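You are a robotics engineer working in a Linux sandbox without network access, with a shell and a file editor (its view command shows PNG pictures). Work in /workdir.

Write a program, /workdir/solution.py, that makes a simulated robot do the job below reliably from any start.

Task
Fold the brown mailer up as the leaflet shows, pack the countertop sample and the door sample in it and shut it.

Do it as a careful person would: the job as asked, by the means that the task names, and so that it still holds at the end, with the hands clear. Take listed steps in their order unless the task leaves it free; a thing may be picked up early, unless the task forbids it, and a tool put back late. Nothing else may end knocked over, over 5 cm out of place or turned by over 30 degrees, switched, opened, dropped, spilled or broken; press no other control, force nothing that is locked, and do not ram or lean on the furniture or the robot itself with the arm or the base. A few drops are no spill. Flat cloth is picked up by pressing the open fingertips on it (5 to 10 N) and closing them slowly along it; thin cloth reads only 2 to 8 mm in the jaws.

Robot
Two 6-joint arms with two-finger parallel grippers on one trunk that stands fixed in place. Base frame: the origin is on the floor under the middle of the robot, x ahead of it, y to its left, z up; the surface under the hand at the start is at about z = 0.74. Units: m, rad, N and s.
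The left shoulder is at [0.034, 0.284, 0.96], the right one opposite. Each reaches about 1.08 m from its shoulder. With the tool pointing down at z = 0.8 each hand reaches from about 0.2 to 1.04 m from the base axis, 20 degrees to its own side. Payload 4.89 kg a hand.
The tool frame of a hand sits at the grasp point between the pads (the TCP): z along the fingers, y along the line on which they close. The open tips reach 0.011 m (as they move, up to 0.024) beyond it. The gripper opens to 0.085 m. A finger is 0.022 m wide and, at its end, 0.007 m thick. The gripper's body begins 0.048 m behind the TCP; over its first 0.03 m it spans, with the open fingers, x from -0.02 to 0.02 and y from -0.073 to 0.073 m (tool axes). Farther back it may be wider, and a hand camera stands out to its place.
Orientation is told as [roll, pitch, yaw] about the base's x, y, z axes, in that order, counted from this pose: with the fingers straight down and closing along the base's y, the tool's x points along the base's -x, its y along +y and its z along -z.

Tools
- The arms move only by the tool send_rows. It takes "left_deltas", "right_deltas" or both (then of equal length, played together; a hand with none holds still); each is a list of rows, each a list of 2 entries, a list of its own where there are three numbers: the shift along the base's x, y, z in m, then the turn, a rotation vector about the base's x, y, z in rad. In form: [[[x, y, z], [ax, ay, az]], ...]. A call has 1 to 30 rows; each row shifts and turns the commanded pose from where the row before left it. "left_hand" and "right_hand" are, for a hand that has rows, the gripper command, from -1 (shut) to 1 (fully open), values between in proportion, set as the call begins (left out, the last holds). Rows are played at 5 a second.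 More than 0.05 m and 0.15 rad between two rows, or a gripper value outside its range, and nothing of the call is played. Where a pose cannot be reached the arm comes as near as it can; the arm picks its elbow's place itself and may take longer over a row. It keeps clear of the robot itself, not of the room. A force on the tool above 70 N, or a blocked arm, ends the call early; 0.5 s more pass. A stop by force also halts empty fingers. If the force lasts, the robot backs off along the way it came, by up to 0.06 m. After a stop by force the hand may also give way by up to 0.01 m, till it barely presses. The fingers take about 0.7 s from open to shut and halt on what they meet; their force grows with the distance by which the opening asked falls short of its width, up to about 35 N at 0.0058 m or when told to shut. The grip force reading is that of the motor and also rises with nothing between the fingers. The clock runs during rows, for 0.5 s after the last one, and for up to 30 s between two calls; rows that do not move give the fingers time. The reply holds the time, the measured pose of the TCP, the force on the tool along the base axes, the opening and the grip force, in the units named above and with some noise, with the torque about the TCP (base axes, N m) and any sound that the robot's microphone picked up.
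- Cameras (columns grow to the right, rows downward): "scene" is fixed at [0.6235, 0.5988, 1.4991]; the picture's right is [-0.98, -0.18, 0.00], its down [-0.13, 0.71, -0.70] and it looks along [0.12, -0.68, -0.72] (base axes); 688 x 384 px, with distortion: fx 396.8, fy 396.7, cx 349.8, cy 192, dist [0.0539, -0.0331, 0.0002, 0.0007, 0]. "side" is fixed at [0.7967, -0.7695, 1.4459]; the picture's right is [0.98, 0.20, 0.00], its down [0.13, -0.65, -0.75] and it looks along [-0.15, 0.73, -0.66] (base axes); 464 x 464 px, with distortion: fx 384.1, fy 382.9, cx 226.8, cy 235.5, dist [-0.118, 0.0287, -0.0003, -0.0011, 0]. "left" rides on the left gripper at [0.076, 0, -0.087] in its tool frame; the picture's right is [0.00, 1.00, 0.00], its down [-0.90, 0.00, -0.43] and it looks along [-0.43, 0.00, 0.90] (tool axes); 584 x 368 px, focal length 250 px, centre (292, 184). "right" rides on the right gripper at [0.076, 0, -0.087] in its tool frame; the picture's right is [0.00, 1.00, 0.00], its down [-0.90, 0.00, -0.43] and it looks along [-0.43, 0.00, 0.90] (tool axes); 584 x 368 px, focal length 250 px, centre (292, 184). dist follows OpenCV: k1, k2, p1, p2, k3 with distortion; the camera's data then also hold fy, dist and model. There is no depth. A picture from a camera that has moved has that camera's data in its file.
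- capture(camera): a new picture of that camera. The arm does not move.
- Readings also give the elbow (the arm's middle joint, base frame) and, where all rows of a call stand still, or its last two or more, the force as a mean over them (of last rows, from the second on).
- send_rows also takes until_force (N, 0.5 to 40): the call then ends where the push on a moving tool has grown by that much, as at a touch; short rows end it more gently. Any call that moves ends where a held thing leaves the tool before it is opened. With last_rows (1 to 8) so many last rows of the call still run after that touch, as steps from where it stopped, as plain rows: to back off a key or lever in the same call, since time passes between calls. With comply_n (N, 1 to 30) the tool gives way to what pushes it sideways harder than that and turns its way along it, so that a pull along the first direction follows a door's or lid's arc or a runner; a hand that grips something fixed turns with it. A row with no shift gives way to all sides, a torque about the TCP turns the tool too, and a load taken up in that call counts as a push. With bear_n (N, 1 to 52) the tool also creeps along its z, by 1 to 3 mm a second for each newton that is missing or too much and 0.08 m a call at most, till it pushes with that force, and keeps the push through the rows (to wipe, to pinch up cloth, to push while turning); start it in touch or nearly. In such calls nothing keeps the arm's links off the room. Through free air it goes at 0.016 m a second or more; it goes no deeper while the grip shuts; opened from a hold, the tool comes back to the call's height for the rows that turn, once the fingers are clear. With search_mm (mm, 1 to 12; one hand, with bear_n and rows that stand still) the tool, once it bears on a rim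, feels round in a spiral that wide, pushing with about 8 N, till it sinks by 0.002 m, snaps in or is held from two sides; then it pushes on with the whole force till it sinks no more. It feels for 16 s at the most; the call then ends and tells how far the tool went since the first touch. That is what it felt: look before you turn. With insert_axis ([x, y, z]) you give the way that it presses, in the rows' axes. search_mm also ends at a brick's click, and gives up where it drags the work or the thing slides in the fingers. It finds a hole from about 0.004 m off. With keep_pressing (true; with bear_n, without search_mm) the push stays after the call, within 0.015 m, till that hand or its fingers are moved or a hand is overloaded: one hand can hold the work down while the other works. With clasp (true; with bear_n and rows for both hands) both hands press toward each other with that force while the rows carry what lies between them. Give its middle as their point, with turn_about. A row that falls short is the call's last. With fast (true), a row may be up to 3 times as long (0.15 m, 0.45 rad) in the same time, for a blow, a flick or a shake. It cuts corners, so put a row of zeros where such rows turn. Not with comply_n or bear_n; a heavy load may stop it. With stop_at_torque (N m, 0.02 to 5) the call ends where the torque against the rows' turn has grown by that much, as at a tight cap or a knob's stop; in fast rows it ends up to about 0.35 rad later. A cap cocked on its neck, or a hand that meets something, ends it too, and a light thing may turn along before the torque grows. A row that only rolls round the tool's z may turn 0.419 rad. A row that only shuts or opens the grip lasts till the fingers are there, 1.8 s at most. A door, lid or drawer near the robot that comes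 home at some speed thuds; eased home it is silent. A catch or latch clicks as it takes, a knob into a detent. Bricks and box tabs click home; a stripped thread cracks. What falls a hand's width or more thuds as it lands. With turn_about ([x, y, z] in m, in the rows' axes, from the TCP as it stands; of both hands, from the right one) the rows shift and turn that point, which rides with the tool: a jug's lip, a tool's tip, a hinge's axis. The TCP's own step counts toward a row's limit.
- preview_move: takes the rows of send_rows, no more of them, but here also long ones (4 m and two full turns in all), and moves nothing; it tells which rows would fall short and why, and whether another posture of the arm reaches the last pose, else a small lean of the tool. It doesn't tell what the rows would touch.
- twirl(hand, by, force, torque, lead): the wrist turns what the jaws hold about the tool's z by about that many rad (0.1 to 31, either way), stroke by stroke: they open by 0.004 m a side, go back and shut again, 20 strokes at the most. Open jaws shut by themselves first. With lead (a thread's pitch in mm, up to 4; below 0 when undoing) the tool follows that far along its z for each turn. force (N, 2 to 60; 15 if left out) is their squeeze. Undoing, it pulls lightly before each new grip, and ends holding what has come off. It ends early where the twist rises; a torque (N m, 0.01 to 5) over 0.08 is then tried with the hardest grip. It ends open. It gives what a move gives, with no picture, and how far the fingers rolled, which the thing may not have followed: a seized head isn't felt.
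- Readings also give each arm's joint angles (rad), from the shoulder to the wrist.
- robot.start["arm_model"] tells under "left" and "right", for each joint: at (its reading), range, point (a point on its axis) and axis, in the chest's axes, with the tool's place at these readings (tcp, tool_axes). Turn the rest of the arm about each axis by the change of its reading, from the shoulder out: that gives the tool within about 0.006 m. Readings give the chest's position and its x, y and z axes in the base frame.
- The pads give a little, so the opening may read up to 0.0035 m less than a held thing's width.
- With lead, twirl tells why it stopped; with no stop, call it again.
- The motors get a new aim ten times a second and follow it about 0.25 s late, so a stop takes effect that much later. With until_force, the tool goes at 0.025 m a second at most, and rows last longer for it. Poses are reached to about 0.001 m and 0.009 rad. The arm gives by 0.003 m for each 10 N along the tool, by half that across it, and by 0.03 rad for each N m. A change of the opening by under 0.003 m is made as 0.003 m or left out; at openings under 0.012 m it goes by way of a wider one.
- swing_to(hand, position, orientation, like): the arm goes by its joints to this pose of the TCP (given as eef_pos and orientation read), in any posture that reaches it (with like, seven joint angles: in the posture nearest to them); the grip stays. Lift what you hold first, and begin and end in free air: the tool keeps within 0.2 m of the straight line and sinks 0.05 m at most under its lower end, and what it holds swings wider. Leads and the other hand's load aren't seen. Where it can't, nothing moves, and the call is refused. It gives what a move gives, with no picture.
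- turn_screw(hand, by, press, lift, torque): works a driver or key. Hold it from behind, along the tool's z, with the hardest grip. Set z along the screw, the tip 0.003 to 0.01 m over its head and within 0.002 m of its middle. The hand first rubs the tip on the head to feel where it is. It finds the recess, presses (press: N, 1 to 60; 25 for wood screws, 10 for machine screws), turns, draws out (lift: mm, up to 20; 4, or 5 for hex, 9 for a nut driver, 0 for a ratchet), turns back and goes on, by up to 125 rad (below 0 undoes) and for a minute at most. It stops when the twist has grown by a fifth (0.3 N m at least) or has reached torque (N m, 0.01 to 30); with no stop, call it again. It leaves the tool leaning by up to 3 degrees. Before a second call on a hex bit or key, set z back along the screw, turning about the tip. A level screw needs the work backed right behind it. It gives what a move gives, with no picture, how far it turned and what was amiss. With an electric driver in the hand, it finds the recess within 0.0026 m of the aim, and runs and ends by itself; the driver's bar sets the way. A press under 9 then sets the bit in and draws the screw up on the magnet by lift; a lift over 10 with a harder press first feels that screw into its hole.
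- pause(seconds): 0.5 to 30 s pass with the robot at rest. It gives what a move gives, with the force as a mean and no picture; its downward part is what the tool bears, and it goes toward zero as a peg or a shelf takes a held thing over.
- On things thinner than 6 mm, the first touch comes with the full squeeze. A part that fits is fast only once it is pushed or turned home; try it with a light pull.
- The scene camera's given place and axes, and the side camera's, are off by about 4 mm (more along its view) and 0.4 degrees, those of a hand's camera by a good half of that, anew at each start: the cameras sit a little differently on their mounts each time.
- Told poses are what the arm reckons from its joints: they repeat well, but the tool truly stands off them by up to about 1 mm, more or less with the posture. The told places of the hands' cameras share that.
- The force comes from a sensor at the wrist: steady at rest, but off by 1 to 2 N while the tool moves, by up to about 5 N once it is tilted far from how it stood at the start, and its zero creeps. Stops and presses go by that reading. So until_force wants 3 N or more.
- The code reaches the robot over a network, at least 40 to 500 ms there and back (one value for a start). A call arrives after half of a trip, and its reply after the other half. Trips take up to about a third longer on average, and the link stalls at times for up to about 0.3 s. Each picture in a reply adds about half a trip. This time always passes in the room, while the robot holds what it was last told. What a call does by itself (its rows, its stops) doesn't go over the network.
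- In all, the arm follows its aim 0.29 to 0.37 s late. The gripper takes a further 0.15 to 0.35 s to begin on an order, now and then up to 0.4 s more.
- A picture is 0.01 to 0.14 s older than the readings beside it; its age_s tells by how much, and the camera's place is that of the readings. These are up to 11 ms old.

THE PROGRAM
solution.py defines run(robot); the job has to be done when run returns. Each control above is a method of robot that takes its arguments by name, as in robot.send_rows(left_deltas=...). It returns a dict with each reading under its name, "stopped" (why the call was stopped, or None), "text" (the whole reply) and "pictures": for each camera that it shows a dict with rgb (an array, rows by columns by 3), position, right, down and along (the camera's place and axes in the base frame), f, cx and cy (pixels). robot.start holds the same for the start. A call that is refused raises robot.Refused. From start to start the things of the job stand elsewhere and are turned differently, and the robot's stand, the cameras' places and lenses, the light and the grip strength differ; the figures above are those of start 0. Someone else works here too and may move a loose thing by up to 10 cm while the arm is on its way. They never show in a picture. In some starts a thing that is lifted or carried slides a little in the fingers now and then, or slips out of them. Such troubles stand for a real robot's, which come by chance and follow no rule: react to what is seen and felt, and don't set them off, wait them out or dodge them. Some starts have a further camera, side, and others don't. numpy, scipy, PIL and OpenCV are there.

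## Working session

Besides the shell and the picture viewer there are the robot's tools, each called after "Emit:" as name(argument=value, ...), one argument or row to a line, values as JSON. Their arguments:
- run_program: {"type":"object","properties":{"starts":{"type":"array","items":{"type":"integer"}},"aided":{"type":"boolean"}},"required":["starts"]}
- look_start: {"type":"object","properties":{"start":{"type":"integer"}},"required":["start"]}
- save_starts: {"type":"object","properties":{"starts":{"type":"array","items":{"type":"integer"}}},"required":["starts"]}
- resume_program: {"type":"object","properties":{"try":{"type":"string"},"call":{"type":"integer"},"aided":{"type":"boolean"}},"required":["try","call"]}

Start 0 reads:
time: 0.0
left_eef_pos: [0.5256, 0.194, 0.984]
left_orientation: [0.0, 0.0, 0.0]
left_wrist_force: [0.0, 0.0, 0.0]
left_ft_torque: [0.0, 0.0, 0.0]
left_opening: 0.085
left_finger_force: 0.0
left_joint angles: [0.188, 0.096, 0.0, 1.887, 1.983, 1.571, 0.188]
left_elbow: [0.099, 0.405, 1.383]
right_eef_pos: [0.5431, -0.3257, 0.996]
right_orientation: [0.0, 0.0, -0.002]
right_wrist_force: [0.0, 0.0, 0.0]
right_ft_torque: [0.0, 0.0, 0.0]
right_opening: 0.085
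right_finger_force: 0.1
right_joint angles: [-0.082, 0.024, 0.0, 1.93, 1.955, 1.571, -0.08]
right_elbow: [0.071, -0.414, 1.385]
chest position: [-0.0, -0.0001, 0.9599]
chest axes: [[1.0, -0.0004, 0.0], [0.0004, 1.0, 0.0], [0.0, 0.0, 1.0]]
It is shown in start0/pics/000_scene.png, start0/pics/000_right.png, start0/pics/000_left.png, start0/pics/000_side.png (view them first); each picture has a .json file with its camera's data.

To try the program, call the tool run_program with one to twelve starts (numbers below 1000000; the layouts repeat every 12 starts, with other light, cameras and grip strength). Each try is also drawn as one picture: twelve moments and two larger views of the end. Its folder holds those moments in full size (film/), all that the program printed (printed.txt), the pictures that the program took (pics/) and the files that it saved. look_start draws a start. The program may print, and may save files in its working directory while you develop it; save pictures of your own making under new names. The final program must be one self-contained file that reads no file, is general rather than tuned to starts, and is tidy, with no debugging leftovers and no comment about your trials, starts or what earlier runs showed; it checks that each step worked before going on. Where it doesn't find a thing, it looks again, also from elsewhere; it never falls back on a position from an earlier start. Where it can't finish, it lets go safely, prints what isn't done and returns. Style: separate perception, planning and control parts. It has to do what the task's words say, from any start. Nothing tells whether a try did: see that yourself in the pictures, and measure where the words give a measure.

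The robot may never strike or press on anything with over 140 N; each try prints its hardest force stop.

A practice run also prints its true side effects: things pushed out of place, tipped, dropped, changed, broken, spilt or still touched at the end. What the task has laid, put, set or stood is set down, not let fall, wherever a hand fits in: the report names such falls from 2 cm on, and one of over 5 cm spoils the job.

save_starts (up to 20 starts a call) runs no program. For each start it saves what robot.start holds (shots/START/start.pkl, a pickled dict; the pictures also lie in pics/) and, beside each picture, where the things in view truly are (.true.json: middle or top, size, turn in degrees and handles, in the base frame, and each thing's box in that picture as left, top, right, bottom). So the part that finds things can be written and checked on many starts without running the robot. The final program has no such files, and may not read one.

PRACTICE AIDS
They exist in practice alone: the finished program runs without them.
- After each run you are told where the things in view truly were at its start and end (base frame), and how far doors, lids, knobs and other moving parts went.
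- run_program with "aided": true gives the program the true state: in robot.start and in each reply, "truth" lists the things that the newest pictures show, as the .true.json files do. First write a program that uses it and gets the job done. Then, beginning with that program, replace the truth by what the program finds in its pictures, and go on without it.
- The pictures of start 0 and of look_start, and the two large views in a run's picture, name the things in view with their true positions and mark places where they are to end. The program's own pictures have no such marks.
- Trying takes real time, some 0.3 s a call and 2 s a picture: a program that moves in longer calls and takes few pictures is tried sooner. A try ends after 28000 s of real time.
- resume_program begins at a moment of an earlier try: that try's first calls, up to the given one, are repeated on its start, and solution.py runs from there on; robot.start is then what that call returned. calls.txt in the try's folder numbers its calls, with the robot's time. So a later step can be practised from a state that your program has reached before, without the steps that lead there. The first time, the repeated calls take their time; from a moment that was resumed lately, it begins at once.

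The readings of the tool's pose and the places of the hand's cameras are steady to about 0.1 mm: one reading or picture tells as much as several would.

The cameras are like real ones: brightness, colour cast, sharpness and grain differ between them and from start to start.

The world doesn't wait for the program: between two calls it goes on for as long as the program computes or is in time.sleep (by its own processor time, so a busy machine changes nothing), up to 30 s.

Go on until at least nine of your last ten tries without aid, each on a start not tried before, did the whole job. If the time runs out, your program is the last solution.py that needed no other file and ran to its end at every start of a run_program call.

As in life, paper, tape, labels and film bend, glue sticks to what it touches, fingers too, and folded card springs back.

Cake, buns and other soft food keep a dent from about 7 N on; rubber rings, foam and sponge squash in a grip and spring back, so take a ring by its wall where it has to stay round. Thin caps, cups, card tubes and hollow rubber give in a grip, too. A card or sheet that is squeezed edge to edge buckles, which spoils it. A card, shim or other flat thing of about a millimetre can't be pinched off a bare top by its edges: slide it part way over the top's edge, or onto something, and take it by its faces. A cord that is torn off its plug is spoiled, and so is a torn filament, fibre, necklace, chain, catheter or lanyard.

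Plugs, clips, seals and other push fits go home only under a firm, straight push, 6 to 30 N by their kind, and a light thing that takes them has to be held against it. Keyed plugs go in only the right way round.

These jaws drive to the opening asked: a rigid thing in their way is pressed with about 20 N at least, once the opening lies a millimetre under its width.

```bash
cd /workdir; ls -laR . | head -50; cat start0/pics/*.json; nproc; free -g; python3 -c "import sys, numpy, scipy, cv2; print(sys.version, numpy.__version__, scipy.__version__, cv2.__version__)"
```

```text
.:
total 16
drwxr-xr-x  4 agent agent 4096 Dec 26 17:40 .
drwxr-xr-x 22 root  root  4096 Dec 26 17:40 ..
drwxr-xr-x  2 agent agent 4096 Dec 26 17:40 pics
drwxr-xr-x  3 agent agent 4096 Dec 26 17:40 start0

./pics:
total 8
drwxr-xr-x 2 agent agent 4096 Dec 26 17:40 .
drwxr-xr-x 4 agent agent 4096 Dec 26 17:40 ..

./start0:
total 12
drwxr-xr-x 3 agent agent 4096 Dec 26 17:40 .
drwxr-xr-x 4 agent agent 4096 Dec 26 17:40 ..
drwxr-xr-x 2 agent agent 4096 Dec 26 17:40 pics

./start0/pics:
total 1428
drwxr-xr-x 2 agent agent   4096 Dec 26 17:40 .
drwxr-xr-x 3 agent agent   4096 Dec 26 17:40 ..
-rw-r--r-- 1 agent agent    191 Jan  1  1970 000_left.json
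-rw-r--r-- 1 agent agent 360865 Jan  1  1970 000_left.png
-rw-r--r-- 1 agent agent    195 Jan  1  1970 000_right.json
-rw-r--r-- 1 agent agent 311147 Jan  1  1970 000_right.png
-rw-r--r-- 1 agent agent    277 Jan  1  1970 000_scene.json
-rw-r--r-- 1 agent agent 384333 Jan  1  1970 000_scene.png
-rw-r--r-- 1 agent agent    277 Jan  1  1970 000_side.json
-rw-r--r-- 1 agent agent 376705 Jan  1  1970 000_side.png
{"position": [0.4501, 0.1941, 1.0715], "right": [-0.0, 1.0, 0.0001], "down": [0.9033, -0.0001, 0.429], "along": [0.429, 0.0001, -0.9033], "f": 249.6, "cx": 292.0, "cy": 184.0, "age_s": 0.069}{"position": [0.4682, -0.325, 1.0829], "right": [0.0014, 1.0, 0.0007], "down": [0.9034, -0.0016, 0.4288], "along": [0.4288, 0.0001, -0.9034], "f": 249.6, "cx": 292.0, "cy": 184.0, "age_s": 0.089}{"position": [0.6235, 0.5988, 1.4991], "right": [-0.9841, -0.1774, 0.0], "down": [-0.1275, 0.7074, -0.6952], "along": [0.1233, -0.6842, -0.7188], "f": 396.8, "cx": 349.8, "cy": 192.0, "fy": 396.7, "dist": [0.0539, -0.0331, 0.0002, 0.0007, 0], "model": "radial", "age_s": 0.088}{"position": [0.7967, -0.7695, 1.4459], "right": [0.9793, 0.2025, 0.0], "down": [0.1343, -0.6498, -0.7482], "along": [-0.1515, 0.7327, -0.6635], "f": 384.1, "cx": 226.8, "cy": 235.5, "fy": 382.9, "dist": [-0.118, 0.0287, -0.0003, -0.0011, 0], "model": "radial", "age_s": 0.091}2
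               total        used        free      shared  buff/cache   available
Mem:               3           0           3           0           0           3
Swap:              0           0           0
3.13.15 (main, Aug  5 2026, 12:25:43) [GCC 15.3.0] 2.3.5 1.16.1 4.12.0
```

View /workdir/start0/pics/000_scene.png

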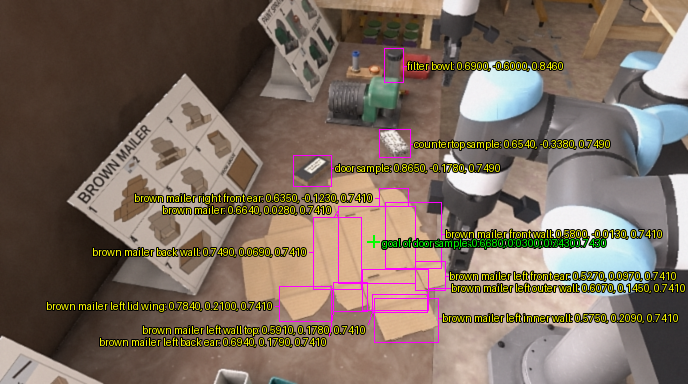

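View /workdir/start0/pics/000_right.png

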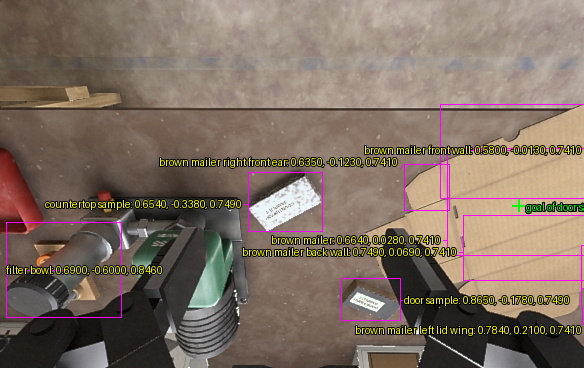

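View /workdir/start0/pics/000_left.png

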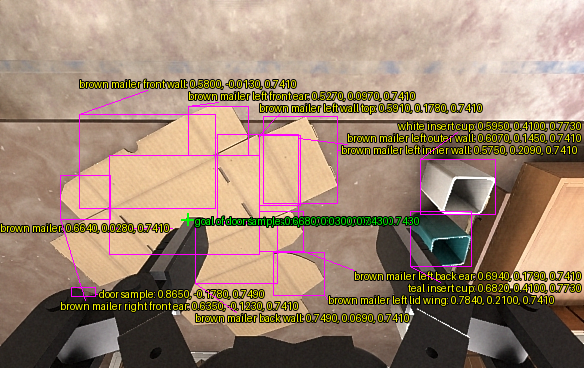

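View /workdir/start0/pics/000_side.png

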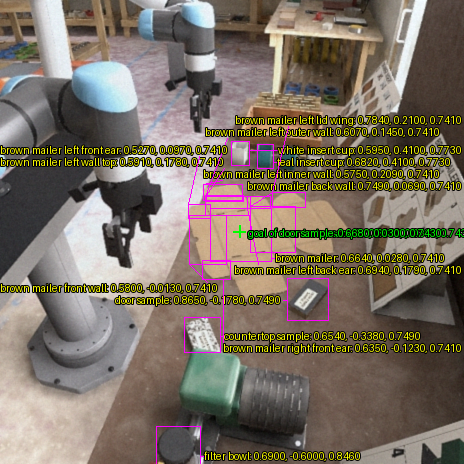

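Emit:
save_starts(
  starts=[0,1,2,3,4,5,6,7,8,9,10,11,12,13,14,15,16,17,18,19],
)

```text
shots/0: start.pkl, pics/000_scene.true.json, pics/000_right.true.json, pics/000_left.true.json, pics/000_side.true.json
shots/1: start.pkl, pics/000_scene.true.json, pics/000_right.true.json, pics/000_left.true.json, pics/000_side.true.json
shots/2: start.pkl, pics/000_scene.true.json, pics/000_right.true.json, pics/000_left.true.json, pics/000_side.true.json
shots/3: start.pkl, pics/000_scene.true.json, pics/000_right.true.json, pics/000_left.true.json, pics/000_side.true.json
shots/4: start.pkl, pics/000_scene.true.json, pics/000_right.true.json, pics/000_left.true.json, pics/000_side.true.json
shots/5: start.pkl, pics/000_scene.true.json, pics/000_right.true.json, pics/000_left.true.json, pics/000_side.true.json
shots/6: start.pkl, pics/000_scene.true.json, pics/000_right.true.json, pics/000_left.true.json, pics/000_side.true.json
shots/7: start.pkl, pics/000_scene.true.json, pics/000_right.true.json, pics/000_left.true.json, pics/000_side.true.json
shots/8: start.pkl, pics/000_scene.true.json, pics/000_right.true.json, pics/000_left.true.json, pics/000_side.true.json
shots/9: start.pkl, pics/000_scene.true.json, pics/000_right.true.json, pics/000_left.true.json, pics/000_side.true.json
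shots/10: start.pkl, pics/000_scene.true.json, pics/000_right.true.json, pics/000_left.true.json, pics/000_side.true.json
shots/11: start.pkl, pics/000_scene.true.json, pics/000_right.true.json, pics/000_left.true.json, pics/000_side.true.json
shots/12: start.pkl, pics/000_scene.true.json, pics/000_right.true.json, pics/000_left.true.json, pics/000_side.true.json
shots/13: start.pkl, pics/000_scene.true.json, pics/000_right.true.json, pics/000_left.true.json, pics/000_side.true.json
shots/14: start.pkl, pics/000_scene.true.json, pics/000_right.true.json, pics/000_left.true.json, pics/000_side.true.json
shots/15: start.pkl, pics/000_scene.true.json, pics/000_right.true.json, pics/000_left.true.json, pics/000_side.true.json
shots/16: start.pkl, pics/000_scene.true.json, pics/000_right.true.json, pics/000_left.true.json, pics/000_side.true.json
shots/17: start.pkl, pics/000_scene.true.json, pics/000_right.true.json, pics/000_left.true.json, pics/000_side.true.json
shots/18: start.pkl, pics/000_scene.true.json, pics/000_right.true.json, pics/000_left.true.json, pics/000_side.true.json
shots/19: start.pkl, pics/000_scene.true.json, pics/000_right.true.json, pics/000_left.true.json, pics/000_side.true.json
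```

```bash
cd /workdir; ls shots/0 shots/0/pics; python3 -c "
import pickle
s=pickle.load(open('shots/0/start.pkl','rb'))
for k,v in s.items():
    if k=='pictures':
        for c,p in v.items(): print(c,{a:(b.shape if a=='rgb' else b) for a,b in p.items()})
    else: print(k,':',v)
"; cat shots/0/pics/000_scene.true.json
```

```text
shots/0:
pics
start.pkl

shots/0/pics:
000_left.json
000_left.png
000_left.true.json
000_right.json
000_right.png
000_right.true.json
000_scene.json
000_scene.png
000_scene.true.json
000_side.json
000_side.png
000_side.true.json
stopped : None
text : time: 0.0
left_eef_pos: [0.5256, 0.194, 0.984]
left_orientation: [0.0, 0.0, 0.0]
left_wrist_force: [0.0, 0.0, 0.0]
left_ft_torque: [0.0, 0.0, 0.0]
left_opening: 0.085
left_finger_force: 0.0
left_joint angles: [0.188, 0.096, 0.0, 1.887, 1.983, 1.571, 0.188]
left_elbow: [0.099, 0.405, 1.383]
right_eef_pos: [0.5431, -0.3257, 0.996]
right_orientation: [0.0, 0.0, -0.002]
right_wrist_force: [0.0, 0.0, 0.0]
right_ft_torque: [0.0, 0.0, 0.0]
right_opening: 0.085
right_finger_force: 0.1
right_joint angles: [-0.082, 0.024, 0.0, 1.93, 1.955, 1.571, -0.08]
right_elbow: [0.071, -0.414, 1.385]
chest position: [-0.0, -0.0001, 0.9599]
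chest axes: [[1.0, -0.0004, 0.0], [0.0004, 1.0, 0.0], [0.0, 0.0, 1.0]]
time : 0.0
left_eef_pos : [0.5256, 0.194, 0.984]
left_orientation : [0.0, 0.0, 0.0]
left_wrist_force : [0.0, 0.0, 0.0]
left_ft_torque : [0.0, 0.0, 0.0]
left_opening : 0.085
left_finger_force : 0.0
left_joint angles : [0.188, 0.096, 0.0, 1.887, 1.983, 1.571, 0.188]
left_elbow : [0.099, 0.405, 1.383]
right_eef_pos : [0.5431, -0.3257, 0.996]
right_orientation : [0.0, 0.0, -0.002]
right_wrist_force : [0.0, 0.0, 0.0]
right_ft_torque : [0.0, 0.0, 0.0]
right_opening : 0.085
right_finger_force : 0.1
right_joint angles : [-0.082, 0.024, 0.0, 1.93, 1.955, 1.571, -0.08]
right_elbow : [0.071, -0.414, 1.385]
chest position : [-0.0, -0.0001, 0.9599]
chest axes : [[1.0, -0.0004, 0.0], [0.0004, 1.0, 0.0], [0.0, 0.0, 1.0]]
scene {'position': array([0.6235, 0.5988, 1.4991]), 'right': array([-0.9841, -0.1774,  0.    ]), 'down': array([-0.1275,  0.7074, -0.6952]), 'along': array([ 0.1233, -0.6842, -0.7188]), 'f': 396.8, 'cx': 349.8, 'cy': 192.0, 'fy': 396.7, 'dist': array([ 0.0539, -0.0331,  0.0002,  0.0007,  0.    ]), 'model': 'radial', 'age_s': 0.088, 'rgb': (384, 688, 3)}
right {'position': array([ 0.4682, -0.325 ,  1.0829]), 'right': array([1.4e-03, 1.0e+00, 7.0e-04]), 'down': array([ 0.9034, -0.0016,  0.4288]), 'along': array([ 4.288e-01,  1.000e-04, -9.034e-01]), 'f': 249.6, 'cx': 292.0, 'cy': 184.0, 'age_s': 0.089, 'rgb': (368, 584, 3)}
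left {'position': array([0.4501, 0.1941, 1.0715]), 'right': array([-0.e+00,  1.e+00,  1.e-04]), 'down': array([ 9.033e-01, -1.000e-04,  4.290e-01]), 'along': array([ 4.290e-01,  1.000e-04, -9.033e-01]), 'f': 249.6, 'cx': 292.0, 'cy': 184.0, 'age_s': 0.069, 'rgb': (368, 584, 3)}
side {'position': array([ 0.7967, -0.7695,  1.4459]), 'right': array([0.9793, 0.2025, 0.    ]), 'down': array([ 0.1343, -0.6498, -0.7482]), 'along': array([-0.1515,  0.7327, -0.6635]), 'f': 384.1, 'cx': 226.8, 'cy': 235.5, 'fy': 382.9, 'dist': array([-0.118 ,  0.0287, -0.0003, -0.0011,  0.    ]), 'model': 'radial', 'age_s': 0.091, 'rgb': (464, 464, 3)}
arm_model : {'left': {'at': [0.18937, 0.09599, 0.0, 1.88705, 1.98304, 1.57027, 0.18902], 'range': [[-2.96706, 2.96706], [-1.65806, 1.95477], [0.0, 0.0], [0.03491, 2.86234], [-1.15192, 4.76475], [-2.96706, 2.96706], [-3.05433, 3.05433]], 'point': [[0.06, 0.42, 0.0], [0.034, 0.2845, 0.0], [0.034, 0.2845, 0.0], [0.0987, 0.4055, 0.423], [0.4514, 0.3379, 0.266], [0.4275, 0.2131, 0.266], [0.5257, 0.1943, 0.166]], 'axis': [[0.0, 0.0, -1.0], [0.1882, 0.9821, 0.0], [0.0, 0.0, 0.0], [0.1882, 0.9821, 0.0], [-0.1882, -0.9821, 0.0], [0.9821, -0.1882, 0.0], [0.0, 0.0005, 1.0]], 'slides': [False, False, False, False, False, False, False], 'tcp': [0.5257, 0.1942, 0.024], 'tool_axes': [[-1.0, 0.0002, 0.0], [0.0002, 1.0, -0.0005], [0.0, -0.0005, -1.0]]}, 'right': {'at': [-0.08255, 0.02496, 0.0, 1.93016, 1.95477, 1.57097, -0.08116], 'range': [[-2.96706, 2.96706], [-1.65806, 1.95477], [0.0, 0.0], [0.03491, 2.86234], [-1.15192, 4.76475], [-2.96706, 2.96706], [-3.05433, 3.05433]], 'point': [[0.06, -0.42, 0.0], [0.0714, -0.2825, 0.0], [0.0714, -0.2825, 0.0], [0.0711, -0.4139, 0.4249], [0.4333, -0.4439, 0.2779], [0.4438, -0.3173, 0.2779], [0.5434, -0.3256, 0.1778]], 'axis':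 [[0.0, 0.0, 1.0], [0.0825, 0.9966, 0.0], [0.0, 0.0, 0.0], [0.0825, 0.9966, 0.0], [-0.0825, -0.9966, 0.0], [-0.9966, 0.0825, 0.0005], [-0.0005, -0.0001, -1.0]], 'slides': [False, False, False, False, False, False, False], 'tcp': [0.5433, -0.3256, 0.0358], 'tool_axes': [[-1.0, 0.0015, 0.0005], [0.0015, 1.0, -0.0001], [-0.0005, -0.0001, -1.0]]}}
{"time_s": 0.0, "things": [{"name": "brown mailer", "centre": [0.664, 0.028, 0.741], "size": [0.196, 0.123, 0.003], "yaw": -64.0, "tilt": 0, "foot_top_z": [0.74, 0.743], "box": [338, 206, 415, 283]}, {"name": "countertop sample", "centre": [0.654, -0.338, 0.749], "size": [0.1, 0.05, 0.019], "yaw": -58.0, "tilt": 0, "foot_top_z": [0.74, 0.759], "box": [379, 129, 410, 157]}, {"name": "brown mailer inside", "top": [0.668, 0.03, 0.743], "size": [0.152, 0.096], "yaw": -64.0}, {"name": "door sample", "centre": [0.865, -0.178, 0.749], "size": [0.1, 0.05, 0.019], "yaw": -117.0, "tilt": 0, "foot_top_z": [0.74, 0.759], "box": [293, 155, 331, 186]}, {"name": "brown mailer left inner wall", "centre": [0.575, 0.209, 0.741], "handles": [[0.565, 0.231, 0.741]], "moves": "turns", "axis": [0.9, 0.44, 0.0], "pivot": [0.59, 0.181, 0.741], "now": 0.0, "shut_open": [90.0, 0.0], "box": [374, 298, 438, 342]}, {"name": "brown mailer left wall top", "centre": [0.591, 0.178, 0.741], "moves": "turns", "axis": [0.9, 0.44, 0.0], "pivot": [0.593, 0.174, 0.741], "now": 0.0, "shut_open": [90.0, 0.0], "box": [372, 294, 427, 312]}, {"name": "brown mailer left outer wall", "centre": [0.607, 0.145, 0.741], "moves": "turns", "axis": [0.9, 0.44, 0.0], "pivot": [0.621, 0.116, 0.741], "now": 0.0, "shut_open": [90.0, 0.0], "box": [362, 269, 428, 310]}, {"name": "brown mailer left front ear", "centre": [0.527, 0.097, 0.741], "handles": [[0.521, 0.118, 0.741]], "moves": "turns",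 "axis": [0.9, 0.44, 0.0], "pivot": [0.538, 0.071, 0.741], "now": -0.0, "shut_open": [90.0, 0.0], "box": [415, 261, 445, 290]}, {"name": "brown mailer left back ear", "centre": [0.694, 0.179, 0.741], "handles": [[0.681, 0.197, 0.741]], "moves": "turns", "axis": [0.9, 0.44, 0.0], "pivot": [0.708, 0.155, 0.741], "now": 0.0, "shut_open": [90.0, 0.0], "box": [333, 282, 367, 311]}, {"name": "white insert cup", "centre": [0.595, 0.41, 0.773], "size": [0.052, 0.052, 0.066], "yaw": -92.0, "tilt": 0, "foot_top_z": [0.74, 0.806]}, {"name": "brown mailer front wall", "centre": [0.58, -0.013, 0.741], "moves": "turns", "axis": [-0.44, 0.9, 0.0], "pivot": [0.609, 0.001, 0.741], "now": 0.0, "shut_open": [90.0, 0.0], "box": [385, 202, 441, 268]}, {"name": "brown mailer right front ear", "centre": [0.635, -0.123, 0.741], "handles": [[0.648, -0.141, 0.741]], "moves": "turns", "axis": [-0.9, -0.44, 0.0], "pivot": [0.621, -0.099, 0.741], "now": -0.0, "shut_open": [90.0, 0.0], "box": [379, 188, 408, 206]}, {"name": "filter bowl", "centre": [0.69, -0.6, 0.846], "size": [0.054, 0.054, 0.108], "yaw": -90.0, "tilt": 0, "foot_top_z": [0.792, 0.9], "box": [384, 48, 403, 82]}, {"name": "teal insert cup", "centre": [0.682, 0.41, 0.773], "size": [0.052, 0.052, 0.066], "yaw": -84.0, "tilt": 0, "foot_top_z": [0.74, 0.806]}, {"name": "brown mailer back wall", "centre": [0.749, 0.069, 0.741], "moves": "turns", "axis": [0.44, -0.9, 0.0], "pivot": [0.72, 0.055, 0.741], "now": -0.0, "shut_open": [90.0, 0.0], "box": [313, 217, 361, 289]}, {"name": "brown mailer left lid wing", "centre": [0.784, 0.21, 0.741], "handles": [[0.785, 0.237, 0.741]], "moves": "turns", "axis": [0.9, 0.44, 0.0], "pivot": [0.792, 0.187, 0.741], "now": 0.0, "shut_open": [90.0, 0.0], "box": [279, 286, 331, 321]}]}
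```

```bash
cd /workdir; cat > /tmp/summ.py <<'E'
import json,glob,pickle
for s in range(20):
    things={}
    for f in glob.glob(f'shots/{s}/pics/*.true.json'):
        for t in json.load(open(f))['things']:
            things[t['name']]=t
    st=pickle.load(open(f'shots/{s}/start.pkl','rb'))
    print('---',s,list(st['pictures']), st['left_eef_pos'], st['right_eef_pos'], st['chest position'])
    for n,t in things.items():
        if n.startswith('brown mailer ') and s>0 and 'inside' not in n: continue
        print('  ',n,{k:v for k,v in t.items() if k not in('name','box')})
E
python3 /tmp/summ.py
```

```text
--- 0 ['scene', 'right', 'left', 'side'] [0.5256, 0.194, 0.984] [0.5431, -0.3257, 0.996] [-0.0, -0.0001, 0.9599]
   brown mailer {'centre': [0.664, 0.028, 0.741], 'size': [0.196, 0.123, 0.003], 'yaw': -64.0, 'tilt': 0, 'foot_top_z': [0.74, 0.743]}
   countertop sample {'centre': [0.654, -0.338, 0.749], 'size': [0.1, 0.05, 0.019], 'yaw': -58.0, 'tilt': 0, 'foot_top_z': [0.74, 0.759]}
   brown mailer inside {'top': [0.668, 0.03, 0.743], 'size': [0.152, 0.096], 'yaw': -64.0}
   door sample {'centre': [0.865, -0.178, 0.749], 'size': [0.1, 0.05, 0.019], 'yaw': -117.0, 'tilt': 0, 'foot_top_z': [0.74, 0.759]}
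   brown mailer left inner wall {'centre': [0.575, 0.209, 0.741], 'handles': [[0.565, 0.231, 0.741]], 'moves': 'turns', 'axis': [0.9, 0.44, 0.0], 'pivot': [0.59, 0.181, 0.741], 'now': 0.0, 'shut_open': [90.0, 0.0]}
   brown mailer left wall top {'centre': [0.591, 0.178, 0.741], 'moves': 'turns', 'axis': [0.9, 0.44, 0.0], 'pivot': [0.593, 0.174, 0.741], 'now': 0.0, 'shut_open': [90.0, 0.0]}
   brown mailer left outer wall {'centre': [0.607, 0.145, 0.741], 'moves': 'turns', 'axis': [0.9, 0.44, 0.0], 'pivot': [0.621, 0.116, 0.741], 'now': 0.0, 'shut_open': [90.0, 0.0]}
   brown mailer left front ear {'centre': [0.527, 0.097, 0.741], 'handles': [[0.521, 0.118, 0.741]], 'moves': 'turns', 'axis': [0.9, 0.44, 0.0], 'pivot': [0.538, 0.071, 0.741], 'now': -0.0, 'shut_open': [90.0, 0.0]}
   brown mailer left back ear {'centre': [0.694, 0.179, 0.741], 'handles': [[0.681, 0.197, 0.741]], 'moves': 'turns', 'axis': [0.9, 0.44, 0.0], 'pivot': [0.708, 0.155, 0.741], 'now': 0.0, 'shut_open': [90.0, 0.0]}
   white insert cup {'centre': [0.595, 0.41, 0.773], 'size': [0.052, 0.052, 0.066], 'yaw': -92.0, 'tilt': 0, 'foot_top_z': [0.74, 0.806]}
   brown mailer front wall {'centre': [0.58, -0.013, 0.741], 'moves': 'turns', 'axis': [-0.44, 0.9, 0.0], 'pivot': [0.609, 0.001, 0.741], 'now': 0.0, 'shut_open': [90.0, 0.0]}
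   brown mailer right front ear {'centre': [0.635, -0.123, 0.741], 'handles': [[0.648, -0.141, 0.741]], 'moves': 'turns', 'axis': [-0.9, -0.44, 0.0], 'pivot': [0.621, -0.099, 0.741], 'now': -0.0, 'shut_open': [90.0, 0.0]}
   filter bowl {'centre': [0.69, -0.6, 0.846], 'size': [0.054, 0.054, 0.108], 'yaw': -90.0, 'tilt': 0, 'foot_top_z': [0.792, 0.9]}
   teal insert cup {'centre': [0.682, 0.41, 0.773], 'size': [0.052, 0.052, 0.066], 'yaw': -84.0, 'tilt': 0, 'foot_top_z': [0.74, 0.806]}
   brown mailer back wall {'centre': [0.749, 0.069, 0.741], 'moves': 'turns', 'axis': [0.44, -0.9, 0.0], 'pivot': [0.72, 0.055, 0.741], 'now': -0.0, 'shut_open': [90.0, 0.0]}
   brown mailer left lid wing {'centre': [0.784, 0.21, 0.741], 'handles': [[0.785, 0.237, 0.741]], 'moves': 'turns', 'axis': [0.9, 0.44, 0.0], 'pivot': [0.792, 0.187, 0.741], 'now': 0.0, 'shut_open': [90.0, 0.0]}
--- 1 ['scene', 'right', 'left', 'side'] [0.6277, 0.4001, 0.9909] [0.6145, -0.1559, 0.9762] [-0.0001, -0.0001, 0.9599]
   brown mailer {'centre': [0.735, 0.235, 0.741], 'size': [0.196, 0.123, 0.003], 'yaw': 47.0, 'tilt': 0, 'foot_top_z': [0.74, 0.743]}
   countertop sample {'centre': [0.719, -0.032, 0.749], 'size': [0.1, 0.05, 0.019], 'yaw': 104.0, 'tilt': 0, 'foot_top_z': [0.74, 0.759]}
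   brown mailer inside {'top': [0.732, 0.238, 0.743], 'size': [0.152, 0.096], 'yaw': 47.0}
   door sample {'centre': [0.925, -0.031, 0.749], 'size': [0.1, 0.05, 0.019], 'yaw': 76.0, 'tilt': 0, 'foot_top_z': [0.74, 0.759]}
   filter bowl {'centre': [0.74, -0.4, 0.846], 'size': [0.054, 0.054, 0.108], 'yaw': -90.0, 'tilt': 0, 'foot_top_z': [0.792, 0.9]}
   white insert cup {'centre': [0.645, 0.61, 0.773], 'size': [0.052, 0.052, 0.066], 'yaw': -92.0, 'tilt': 0, 'foot_top_z': [0.74, 0.806]}
   teal insert cup {'centre': [0.732, 0.61, 0.773], 'size': [0.052, 0.052, 0.066], 'yaw': -84.0, 'tilt': 0, 'foot_top_z': [0.74, 0.806]}
--- 2 ['scene', 'right', 'left', 'side'] [0.6324, 0.2292, 1.0277] [0.6122, -0.3178, 0.9923] [0.0001, 0.0001, 0.9601]
   brown mailer {'centre': [0.663, 0.123, 0.741], 'size': [0.196, 0.123, 0.003], 'yaw': -80.0, 'tilt': 0, 'foot_top_z': [0.74, 0.743]}
   countertop sample {'centre': [0.578, -0.113, 0.749], 'size': [0.1, 0.05, 0.019], 'yaw': -73.0, 'tilt': 0, 'foot_top_z': [0.74, 0.759]}
   brown mailer inside {'top': [0.667, 0.124, 0.743], 'size': [0.152, 0.096], 'yaw': -80.0}
   door sample {'centre': [0.655, -0.234, 0.749], 'size': [0.1, 0.05, 0.019], 'yaw': -27.0, 'tilt': 0, 'foot_top_z': [0.74, 0.759]}
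   filter bowl {'centre': [0.69, -0.5, 0.846], 'size': [0.054, 0.054, 0.108], 'yaw': -90.0, 'tilt': 0, 'foot_top_z': [0.792, 0.9]}
--- 3 ['scene', 'right', 'left', 'side'] [0.53, 0.1794, 1.08] [0.5124, -0.3041, 1.011] [-0.0001, -0.0001, 0.96]
   brown mailer {'centre': [0.728, 0.086, 0.741], 'size': [0.196, 0.123, 0.003], 'yaw': -40.0, 'tilt': 0, 'foot_top_z': [0.74, 0.743]}
   countertop sample {'centre': [0.752, -0.197, 0.749], 'size': [0.1, 0.05, 0.019], 'yaw': -36.0, 'tilt': 0, 'foot_top_z': [0.74, 0.759]}
   brown mailer inside {'top': [0.731, 0.089, 0.743], 'size': [0.152, 0.096], 'yaw': -40.0}
   door sample {'centre': [0.71, -0.303, 0.749], 'size': [0.1, 0.05, 0.019], 'yaw': 4.0, 'tilt': 0, 'foot_top_z': [0.74, 0.759]}
   filter bowl {'centre': [0.69, -0.6, 0.846], 'size': [0.054, 0.054, 0.108], 'yaw': -90.0, 'tilt': 0, 'foot_top_z': [0.792, 0.9]}
   white insert cup {'centre': [0.595, 0.41, 0.773], 'size': [0.052, 0.052, 0.066], 'yaw': -92.0, 'tilt': 0, 'foot_top_z': [0.74, 0.806]}
   teal insert cup {'centre': [0.682, 0.41, 0.773], 'size': [0.052, 0.052, 0.066], 'yaw': -84.0, 'tilt': 0, 'foot_top_z': [0.74, 0.806]}
--- 4 ['scene', 'right', 'left', 'side'] [0.67, 0.3237, 0.9895] [0.6095, -0.2421, 1.018] [0.0001, -0.0, 0.9599]
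   brown mailer {'centre': [0.658, 0.078, 0.741], 'size': [0.196, 0.123, 0.003], 'yaw': -69.0, 'tilt': 0, 'foot_top_z': [0.74, 0.743]}
   countertop sample {'centre': [0.627, -0.24, 0.749], 'size': [0.1, 0.05, 0.019], 'yaw': 39.0, 'tilt': 0, 'foot_top_z': [0.74, 0.759]}
   brown mailer inside {'top': [0.661, 0.08, 0.743], 'size': [0.152, 0.096], 'yaw': -69.0}
   door sample {'centre': [0.844, -0.152, 0.749], 'size': [0.1, 0.05, 0.019], 'yaw': -127.0, 'tilt': 0, 'foot_top_z': [0.74, 0.759]}
   teal insert cup {'centre': [0.769, 0.51, 0.773], 'size': [0.052, 0.052, 0.066], 'yaw': -96.0, 'tilt': 0, 'foot_top_z': [0.74, 0.806]}
   white insert cup {'centre': [0.595, 0.51, 0.773], 'size': [0.052, 0.052, 0.066], 'yaw': -92.0, 'tilt': 0, 'foot_top_z': [0.74, 0.806]}
   filter bowl {'centre': [0.69, -0.5, 0.846], 'size': [0.054, 0.054, 0.108], 'yaw': -90.0, 'tilt': 0, 'foot_top_z': [0.792, 0.9]}
--- 5 ['scene', 'right', 'left', 'side'] [0.5856, 0.2457, 0.9978] [0.6054, -0.2376, 0.9938] [0.0001, -0.0001, 0.9599]
   brown mailer {'centre': [0.743, 0.166, 0.741], 'size': [0.196, 0.123, 0.003], 'yaw': -92.0, 'tilt': 0, 'foot_top_z': [0.74, 0.743]}
   countertop sample {'centre': [0.886, -0.089, 0.749], 'size': [0.1, 0.05, 0.019], 'yaw': 101.0, 'tilt': 0, 'foot_top_z': [0.74, 0.759]}
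   brown mailer inside {'top': [0.747, 0.166, 0.743], 'size': [0.152, 0.096], 'yaw': -92.0}
   door sample {'centre': [0.8, -0.234, 0.749], 'size': [0.1, 0.05, 0.019], 'yaw': -53.0, 'tilt': 0, 'foot_top_z': [0.74, 0.759]}
   filter bowl {'centre': [0.74, -0.5, 0.846], 'size': [0.054, 0.054, 0.108], 'yaw': -90.0, 'tilt': 0, 'foot_top_z': [0.792, 0.9]}
   white insert cup {'centre': [0.645, 0.51, 0.773], 'size': [0.052, 0.052, 0.066], 'yaw': -92.0, 'tilt': 0, 'foot_top_z': [0.74, 0.806]}
--- 6 ['scene', 'right', 'left', 'side'] [0.5917, 0.2403, 1.0776] [0.6067, -0.3275, 0.9979] [0.0, -0.0, 0.96]
   brown mailer {'centre': [0.716, 0.046, 0.741], 'size': [0.196, 0.123, 0.003], 'yaw': -104.0, 'tilt': 0, 'foot_top_z': [0.74, 0.743]}
   countertop sample {'centre': [0.689, -0.273, 0.749], 'size': [0.1, 0.05, 0.019], 'yaw': -70.0, 'tilt': 0, 'foot_top_z': [0.74, 0.759]}
   brown mailer inside {'top': [0.72, 0.045, 0.743], 'size': [0.152, 0.096], 'yaw': -104.0}
   door sample {'centre': [0.923, -0.247, 0.749], 'size': [0.1, 0.05, 0.019], 'yaw': 137.0, 'tilt': 0, 'foot_top_z': [0.74, 0.759]}
   filter bowl {'centre': [0.74, -0.6, 0.846], 'size': [0.054, 0.054, 0.108], 'yaw': -90.0, 'tilt': 0, 'foot_top_z': [0.792, 0.9]}
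   white insert cup {'centre': [0.645, 0.41, 0.773], 'size': [0.052, 0.052, 0.066], 'yaw': -92.0, 'tilt': 0, 'foot_top_z': [0.74, 0.806]}
   teal insert cup {'centre': [0.732, 0.41, 0.773], 'size': [0.052, 0.052, 0.066], 'yaw': -84.0, 'tilt': 0, 'foot_top_z': [0.74, 0.806]}
--- 7 ['scene', 'right', 'left', 'side'] [0.6164, 0.3952, 0.9843] [0.5869, -0.167, 1.0742] [0.0001, -0.0001, 0.9601]
   brown mailer {'centre': [0.682, 0.281, 0.741], 'size': [0.196, 0.123, 0.003], 'yaw': -87.0, 'tilt': 0, 'foot_top_z': [0.74, 0.743]}
   countertop sample {'centre': [0.628, -0.155, 0.749], 'size': [0.1, 0.05, 0.019], 'yaw': 6.0, 'tilt': 0, 'foot_top_z': [0.74, 0.759]}
   brown mailer inside {'top': [0.686, 0.281, 0.743], 'size': [0.152, 0.096], 'yaw': -87.0}
   door sample {'centre': [0.849, 0.009, 0.749], 'size': [0.1, 0.05, 0.019], 'yaw': 90.0, 'tilt': 0, 'foot_top_z': [0.74, 0.759]}
   white insert cup {'centre': [0.595, 0.61, 0.773], 'size': [0.052, 0.052, 0.066], 'yaw': -92.0, 'tilt': 0, 'foot_top_z': [0.74, 0.806]}
   teal insert cup {'centre': [0.769, 0.61, 0.773], 'size': [0.052, 0.052, 0.066], 'yaw': -96.0, 'tilt': 0, 'foot_top_z': [0.74, 0.806]}
   filter bowl {'centre': [0.69, -0.4, 0.846], 'size': [0.054, 0.054, 0.108], 'yaw': -90.0, 'tilt': 0, 'foot_top_z': [0.792, 0.9]}
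--- 8 ['scene', 'right', 'left', 'side'] [0.5416, 0.145, 1.0698] [0.6686, -0.3851, 1.0593] [0.0, 0.0001, 0.9599]
   brown mailer {'centre': [0.672, 0.061, 0.741], 'size': [0.196, 0.123, 0.003], 'yaw': -96.0, 'tilt': 0, 'foot_top_z': [0.74, 0.743]}
   countertop sample {'centre': [0.816, -0.162, 0.749], 'size': [0.1, 0.05, 0.019], 'yaw': 26.0, 'tilt': 0, 'foot_top_z': [0.74, 0.759]}
   brown mailer inside {'top': [0.676, 0.06, 0.743], 'size': [0.152, 0.096], 'yaw': -96.0}
   door sample {'centre': [0.698, -0.276, 0.749], 'size': [0.1, 0.05, 0.019], 'yaw': -50.0, 'tilt': 0, 'foot_top_z': [0.74, 0.759]}
   filter bowl {'centre': [0.69, -0.6, 0.846], 'size': [0.054, 0.054, 0.108], 'yaw': -90.0, 'tilt': 0, 'foot_top_z': [0.792, 0.9]}
   white insert cup {'centre': [0.595, 0.41, 0.773], 'size': [0.052, 0.052, 0.066], 'yaw': -92.0, 'tilt': 0, 'foot_top_z': [0.74, 0.806]}
--- 9 ['scene', 'right', 'left', 'side'] [0.5493, 0.1084, 1.0792] [0.7008, -0.3519, 1.0395] [0.0001, 0.0001, 0.96]
   brown mailer {'centre': [0.673, 0.078, 0.741], 'size': [0.196, 0.123, 0.003], 'yaw': -111.0, 'tilt': 0, 'foot_top_z': [0.74, 0.743]}
   countertop sample {'centre': [0.686, -0.335, 0.749], 'size': [0.1, 0.05, 0.019], 'yaw': -99.0, 'tilt': 0, 'foot_top_z': [0.74, 0.759]}
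   brown mailer inside {'top': [0.677, 0.077, 0.743], 'size': [0.152, 0.096], 'yaw': -111.0}
   door sample {'centre': [0.839, -0.309, 0.749], 'size': [0.1, 0.05, 0.019], 'yaw': 146.0, 'tilt': 0, 'foot_top_z': [0.74, 0.759]}
   filter bowl {'centre': [0.69, -0.6, 0.846], 'size': [0.054, 0.054, 0.108], 'yaw': -90.0, 'tilt': 0, 'foot_top_z': [0.792, 0.9]}
--- 10 ['scene', 'right', 'left', 'side'] [0.6629, 0.2858, 1.0762] [0.7105, -0.3223, 1.0131] [-0.0001, 0.0001, 0.9601]
   brown mailer {'centre': [0.663, 0.065, 0.741], 'size': [0.196, 0.123, 0.003], 'yaw': -56.0, 'tilt': 0, 'foot_top_z': [0.74, 0.743]}
   countertop sample {'centre': [0.678, -0.221, 0.749], 'size': [0.1, 0.05, 0.019], 'yaw': 167.0, 'tilt': 0, 'foot_top_z': [0.74, 0.759]}
   brown mailer inside {'top': [0.666, 0.067, 0.743], 'size': [0.152, 0.096], 'yaw': -56.0}
   door sample {'centre': [0.572, -0.242, 0.749], 'size': [0.1, 0.05, 0.019], 'yaw': 102.0, 'tilt': 0, 'foot_top_z': [0.74, 0.759]}
   filter bowl {'centre': [0.69, -0.55, 0.846], 'size': [0.054, 0.054, 0.108], 'yaw': -90.0, 'tilt': 0, 'foot_top_z': [0.792, 0.9]}
   teal insert cup {'centre': [0.769, 0.46, 0.773], 'size': [0.052, 0.052, 0.066], 'yaw': -96.0, 'tilt': 0, 'foot_top_z': [0.74, 0.806]}
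   white insert cup {'centre': [0.595, 0.46, 0.773], 'size': [0.052, 0.052, 0.066], 'yaw': -92.0, 'tilt': 0, 'foot_top_z': [0.74, 0.806]}
--- 11 ['scene', 'right', 'left', 'side'] [0.6537, 0.1492, 1.0294] [0.5919, -0.2855, 0.9846] [0.0001, -0.0, 0.9601]
   brown mailer {'centre': [0.634, 0.04, 0.741], 'size': [0.196, 0.123, 0.003], 'yaw': -104.0, 'tilt': 0, 'foot_top_z': [0.74, 0.743]}
   countertop sample {'centre': [0.724, -0.299, 0.749], 'size': [0.1, 0.05, 0.019], 'yaw': -53.0, 'tilt': 0, 'foot_top_z': [0.74, 0.759]}
   brown mailer inside {'top': [0.637, 0.04, 0.743], 'size': [0.152, 0.096], 'yaw': -104.0}
   door sample {'centre': [0.805, -0.187, 0.749], 'size': [0.1, 0.05, 0.019], 'yaw': 177.0, 'tilt': 0, 'foot_top_z': [0.74, 0.759]}
--- 12 ['scene', 'right', 'left', 'side'] [0.6604, 0.2558, 1.0149] [0.5053, -0.3297, 1.0469] [0.0001, 0.0002, 0.9601]
   brown mailer {'centre': [0.664, 0.028, 0.741], 'size': [0.196, 0.123, 0.003], 'yaw': -64.0, 'tilt': 0, 'foot_top_z': [0.74, 0.743]}
   countertop sample {'centre': [0.655, -0.338, 0.749], 'size': [0.1, 0.05, 0.019], 'yaw': -58.0, 'tilt': 0, 'foot_top_z': [0.74, 0.759]}
   brown mailer inside {'top': [0.668, 0.03, 0.743], 'size': [0.152, 0.096], 'yaw': -64.0}
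   door sample {'centre': [0.865, -0.178, 0.749], 'size': [0.1, 0.05, 0.019], 'yaw': -117.0, 'tilt': 0, 'foot_top_z': [0.74, 0.759]}
   teal insert cup {'centre': [0.769, 0.41, 0.773], 'size': [0.052, 0.052, 0.066], 'yaw': -96.0, 'tilt': 0, 'foot_top_z': [0.74, 0.806]}
   white insert cup {'centre': [0.856, 0.41, 0.773], 'size': [0.052, 0.052, 0.066], 'yaw': -88.0, 'tilt': 0, 'foot_top_z': [0.74, 0.806]}
   walnut rest bar {'centre': [0.725, 0.49, 0.757], 'size': [0.234, 0.006, 0.034], 'yaw': 0.0, 'tilt': 0, 'foot_top_z': [0.74, 0.774]}
--- 13 ['scene', 'right', 'left', 'side'] [0.5478, 0.3463, 1.0716] [0.5511, -0.1024, 1.0821] [-0.0001, 0.0002, 0.9602]
   brown mailer {'centre': [0.735, 0.235, 0.741], 'size': [0.196, 0.123, 0.003], 'yaw': 47.0, 'tilt': 0, 'foot_top_z': [0.74, 0.743]}
   countertop sample {'centre': [0.719, -0.032, 0.749], 'size': [0.1, 0.05, 0.019], 'yaw': 104.0, 'tilt': 0, 'foot_top_z': [0.74, 0.759]}
   brown mailer inside {'top': [0.732, 0.238, 0.743], 'size': [0.152, 0.096], 'yaw': 47.0}
   door sample {'centre': [0.925, -0.031, 0.749], 'size': [0.1, 0.05, 0.019], 'yaw': 76.0, 'tilt': 0, 'foot_top_z': [0.74, 0.759]}
   white insert cup {'centre': [0.645, 0.61, 0.773], 'size': [0.052, 0.052, 0.066], 'yaw': -92.0, 'tilt': 0, 'foot_top_z': [0.74, 0.806]}
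   filter bowl {'centre': [0.74, -0.4, 0.846], 'size': [0.054, 0.054, 0.108], 'yaw': -90.0, 'tilt': 0, 'foot_top_z': [0.792, 0.9]}
--- 14 ['scene', 'right', 'left', 'side'] [0.6841, 0.2327, 1.0358] [0.6798, -0.243, 1.0007] [-0.0001, -0.0, 0.96]
   brown mailer {'centre': [0.663, 0.123, 0.741], 'size': [0.196, 0.123, 0.003], 'yaw': -80.0, 'tilt': 0, 'foot_top_z': [0.74, 0.743]}
   countertop sample {'centre': [0.578, -0.113, 0.749], 'size': [0.1, 0.05, 0.019], 'yaw': -73.0, 'tilt': 0, 'foot_top_z': [0.74, 0.759]}
   brown mailer inside {'top': [0.667, 0.124, 0.743], 'size': [0.152, 0.096], 'yaw': -80.0}
   door sample {'centre': [0.655, -0.234, 0.749], 'size': [0.1, 0.05, 0.019], 'yaw': -27.0, 'tilt': 0, 'foot_top_z': [0.74, 0.759]}
   filter bowl {'centre': [0.69, -0.5, 0.846], 'size': [0.054, 0.054, 0.108], 'yaw': -90.0, 'tilt': 0, 'foot_top_z': [0.792, 0.9]}
--- 15 ['scene', 'right', 'left', 'side'] [0.5581, 0.2126, 1.0787] [0.5812, -0.3449, 0.9909] [-0.0001, 0.0002, 0.9602]
   brown mailer {'centre': [0.728, 0.086, 0.741], 'size': [0.196, 0.123, 0.003], 'yaw': -40.0, 'tilt': 0, 'foot_top_z': [0.74, 0.743]}
   countertop sample {'centre': [0.752, -0.197, 0.749], 'size': [0.1, 0.05, 0.019], 'yaw': -36.0, 'tilt': 0, 'foot_top_z': [0.74, 0.759]}
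   brown mailer inside {'top': [0.731, 0.089, 0.743], 'size': [0.152, 0.096], 'yaw': -40.0}
   door sample {'centre': [0.71, -0.303, 0.749], 'size': [0.1, 0.05, 0.019], 'yaw': 4.0, 'tilt': 0, 'foot_top_z': [0.74, 0.759]}
   filter bowl {'centre': [0.69, -0.6, 0.846], 'size': [0.054, 0.054, 0.108], 'yaw': -90.0, 'tilt': 0, 'foot_top_z': [0.792, 0.9]}
   white insert cup {'centre': [0.595, 0.41, 0.773], 'size': [0.052, 0.052, 0.066], 'yaw': -92.0, 'tilt': 0, 'foot_top_z': [0.74, 0.806]}
   teal insert cup {'centre': [0.682, 0.41, 0.773], 'size': [0.052, 0.052, 0.066], 'yaw': -84.0, 'tilt': 0, 'foot_top_z': [0.74, 0.806]}
--- 16 ['scene', 'right', 'left', 'side'] [0.5374, 0.16, 1.0658] [0.6239, -0.2418, 1.0602] [0.0, -0.0001, 0.96]
   brown mailer {'centre': [0.658, 0.078, 0.741], 'size': [0.196, 0.123, 0.003], 'yaw': -69.0, 'tilt': 0, 'foot_top_z': [0.74, 0.743]}
   countertop sample {'centre': [0.627, -0.24, 0.749], 'size': [0.1, 0.05, 0.019], 'yaw': 39.0, 'tilt': 0, 'foot_top_z': [0.74, 0.759]}
   brown mailer inside {'top': [0.661, 0.08, 0.743], 'size': [0.152, 0.096], 'yaw': -69.0}
   door sample {'centre': [0.844, -0.152, 0.749], 'size': [0.1, 0.05, 0.019], 'yaw': -127.0, 'tilt': 0, 'foot_top_z': [0.74, 0.759]}
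   filter bowl {'centre': [0.69, -0.5, 0.846], 'size': [0.054, 0.054, 0.108], 'yaw': -90.0, 'tilt': 0, 'foot_top_z': [0.792, 0.9]}
--- 17 ['scene', 'right', 'left', 'side'] [0.5523, 0.2551, 1.076] [0.642, -0.3068, 1.0739] [-0.0001, -0.0001, 0.9599]
   brown mailer {'centre': [0.743, 0.166, 0.741], 'size': [0.196, 0.123, 0.003], 'yaw': -92.0, 'tilt': 0, 'foot_top_z': [0.74, 0.743]}
   countertop sample {'centre': [0.886, -0.089, 0.749], 'size': [0.1, 0.05, 0.019], 'yaw': 101.0, 'tilt': 0, 'foot_top_z': [0.74, 0.759]}
   brown mailer inside {'top': [0.747, 0.166, 0.743], 'size': [0.152, 0.096], 'yaw': -92.0}
   door sample {'centre': [0.8, -0.234, 0.749], 'size': [0.1, 0.05, 0.019], 'yaw': -53.0, 'tilt': 0, 'foot_top_z': [0.74, 0.759]}
   filter bowl {'centre': [0.74, -0.5, 0.846], 'size': [0.054, 0.054, 0.108], 'yaw': -90.0, 'tilt': 0, 'foot_top_z': [0.792, 0.9]}
   white insert cup {'centre': [0.645, 0.51, 0.773], 'size': [0.052, 0.052, 0.066], 'yaw': -92.0, 'tilt': 0, 'foot_top_z': [0.74, 0.806]}
   teal insert cup {'centre': [0.732, 0.51, 0.773], 'size': [0.052, 0.052, 0.066], 'yaw': -84.0, 'tilt': 0, 'foot_top_z': [0.74, 0.806]}
--- 18 ['scene', 'right', 'left', 'side'] [0.5233, 0.1999, 1.0367] [0.565, -0.3537, 1.053] [-0.0001, 0.0, 0.96]
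   brown mailer {'centre': [0.716, 0.046, 0.741], 'size': [0.196, 0.123, 0.003], 'yaw': -104.0, 'tilt': 0, 'foot_top_z': [0.74, 0.743]}
   countertop sample {'centre': [0.689, -0.273, 0.749], 'size': [0.1, 0.05, 0.019], 'yaw': -70.0, 'tilt': 0, 'foot_top_z': [0.74, 0.759]}
   brown mailer inside {'top': [0.72, 0.045, 0.743], 'size': [0.152, 0.096], 'yaw': -104.0}
   door sample {'centre': [0.923, -0.247, 0.749], 'size': [0.1, 0.05, 0.019], 'yaw': 137.0, 'tilt': 0, 'foot_top_z': [0.74, 0.759]}
   filter bowl {'centre': [0.74, -0.6, 0.846], 'size': [0.054, 0.054, 0.108], 'yaw': -90.0, 'tilt': 0, 'foot_top_z': [0.792, 0.9]}
   white insert cup {'centre': [0.645, 0.41, 0.773], 'size': [0.052, 0.052, 0.066], 'yaw': -92.0, 'tilt': 0, 'foot_top_z': [0.74, 0.806]}
   teal insert cup {'centre': [0.732, 0.41, 0.773], 'size': [0.052, 0.052, 0.066], 'yaw': -84.0, 'tilt': 0, 'foot_top_z': [0.74, 0.806]}
--- 19 ['scene', 'right', 'left', 'side'] [0.5829, 0.3512, 1.0066] [0.6567, -0.197, 1.0237] [0.0003, -0.0001, 0.96]
   brown mailer {'centre': [0.682, 0.281, 0.741], 'size': [0.196, 0.123, 0.003], 'yaw': -87.0, 'tilt': 0, 'foot_top_z': [0.74, 0.743]}
   countertop sample {'centre': [0.628, -0.155, 0.749], 'size': [0.1, 0.05, 0.019], 'yaw': 6.0, 'tilt': 0, 'foot_top_z': [0.74, 0.759]}
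   brown mailer inside {'top': [0.686, 0.281, 0.743], 'size': [0.152, 0.096], 'yaw': -87.0}
   door sample {'centre': [0.849, 0.009, 0.749], 'size': [0.1, 0.05, 0.019], 'yaw': 90.0, 'tilt': 0, 'foot_top_z': [0.74, 0.759]}
   filter bowl {'centre': [0.69, -0.4, 0.846], 'size': [0.054, 0.054, 0.108], 'yaw': -90.0, 'tilt': 0, 'foot_top_z': [0.792, 0.9]}
   white insert cup {'centre': [0.595, 0.61, 0.773], 'size': [0.052, 0.052, 0.066], 'yaw': -92.0, 'tilt': 0, 'foot_top_z': [0.74, 0.806]}
   teal insert cup {'centre': [0.682, 0.61, 0.773], 'size': [0.052, 0.052, 0.066], 'yaw': -84.0, 'tilt': 0, 'foot_top_z': [0.74, 0.806]}
```

```bash
cd /workdir; mkdir -p v; python3 -c "
from PIL import Image
ims=[Image.open(f'shots/{s}/pics/000_scene.png') for s in range(12)]
print([i.size for i in ims])
W=max(i.size[0] for i in ims);H=max(i.size[1] for i in ims)
for k in range(2):
    o=Image.new('RGB',(W*2,H*3))
    for j in range(6): o.paste(ims[k*6+j],((j%2)*W,(j//2)*H))
    o.save(f'v/scenes{k}.png')
"
```

```text
[(688, 384), (688, 384), (688, 384), (688, 384), (688, 384), (688, 384), (688, 384), (688, 384), (688, 384), (688, 384), (688, 384), (688, 384)]
```

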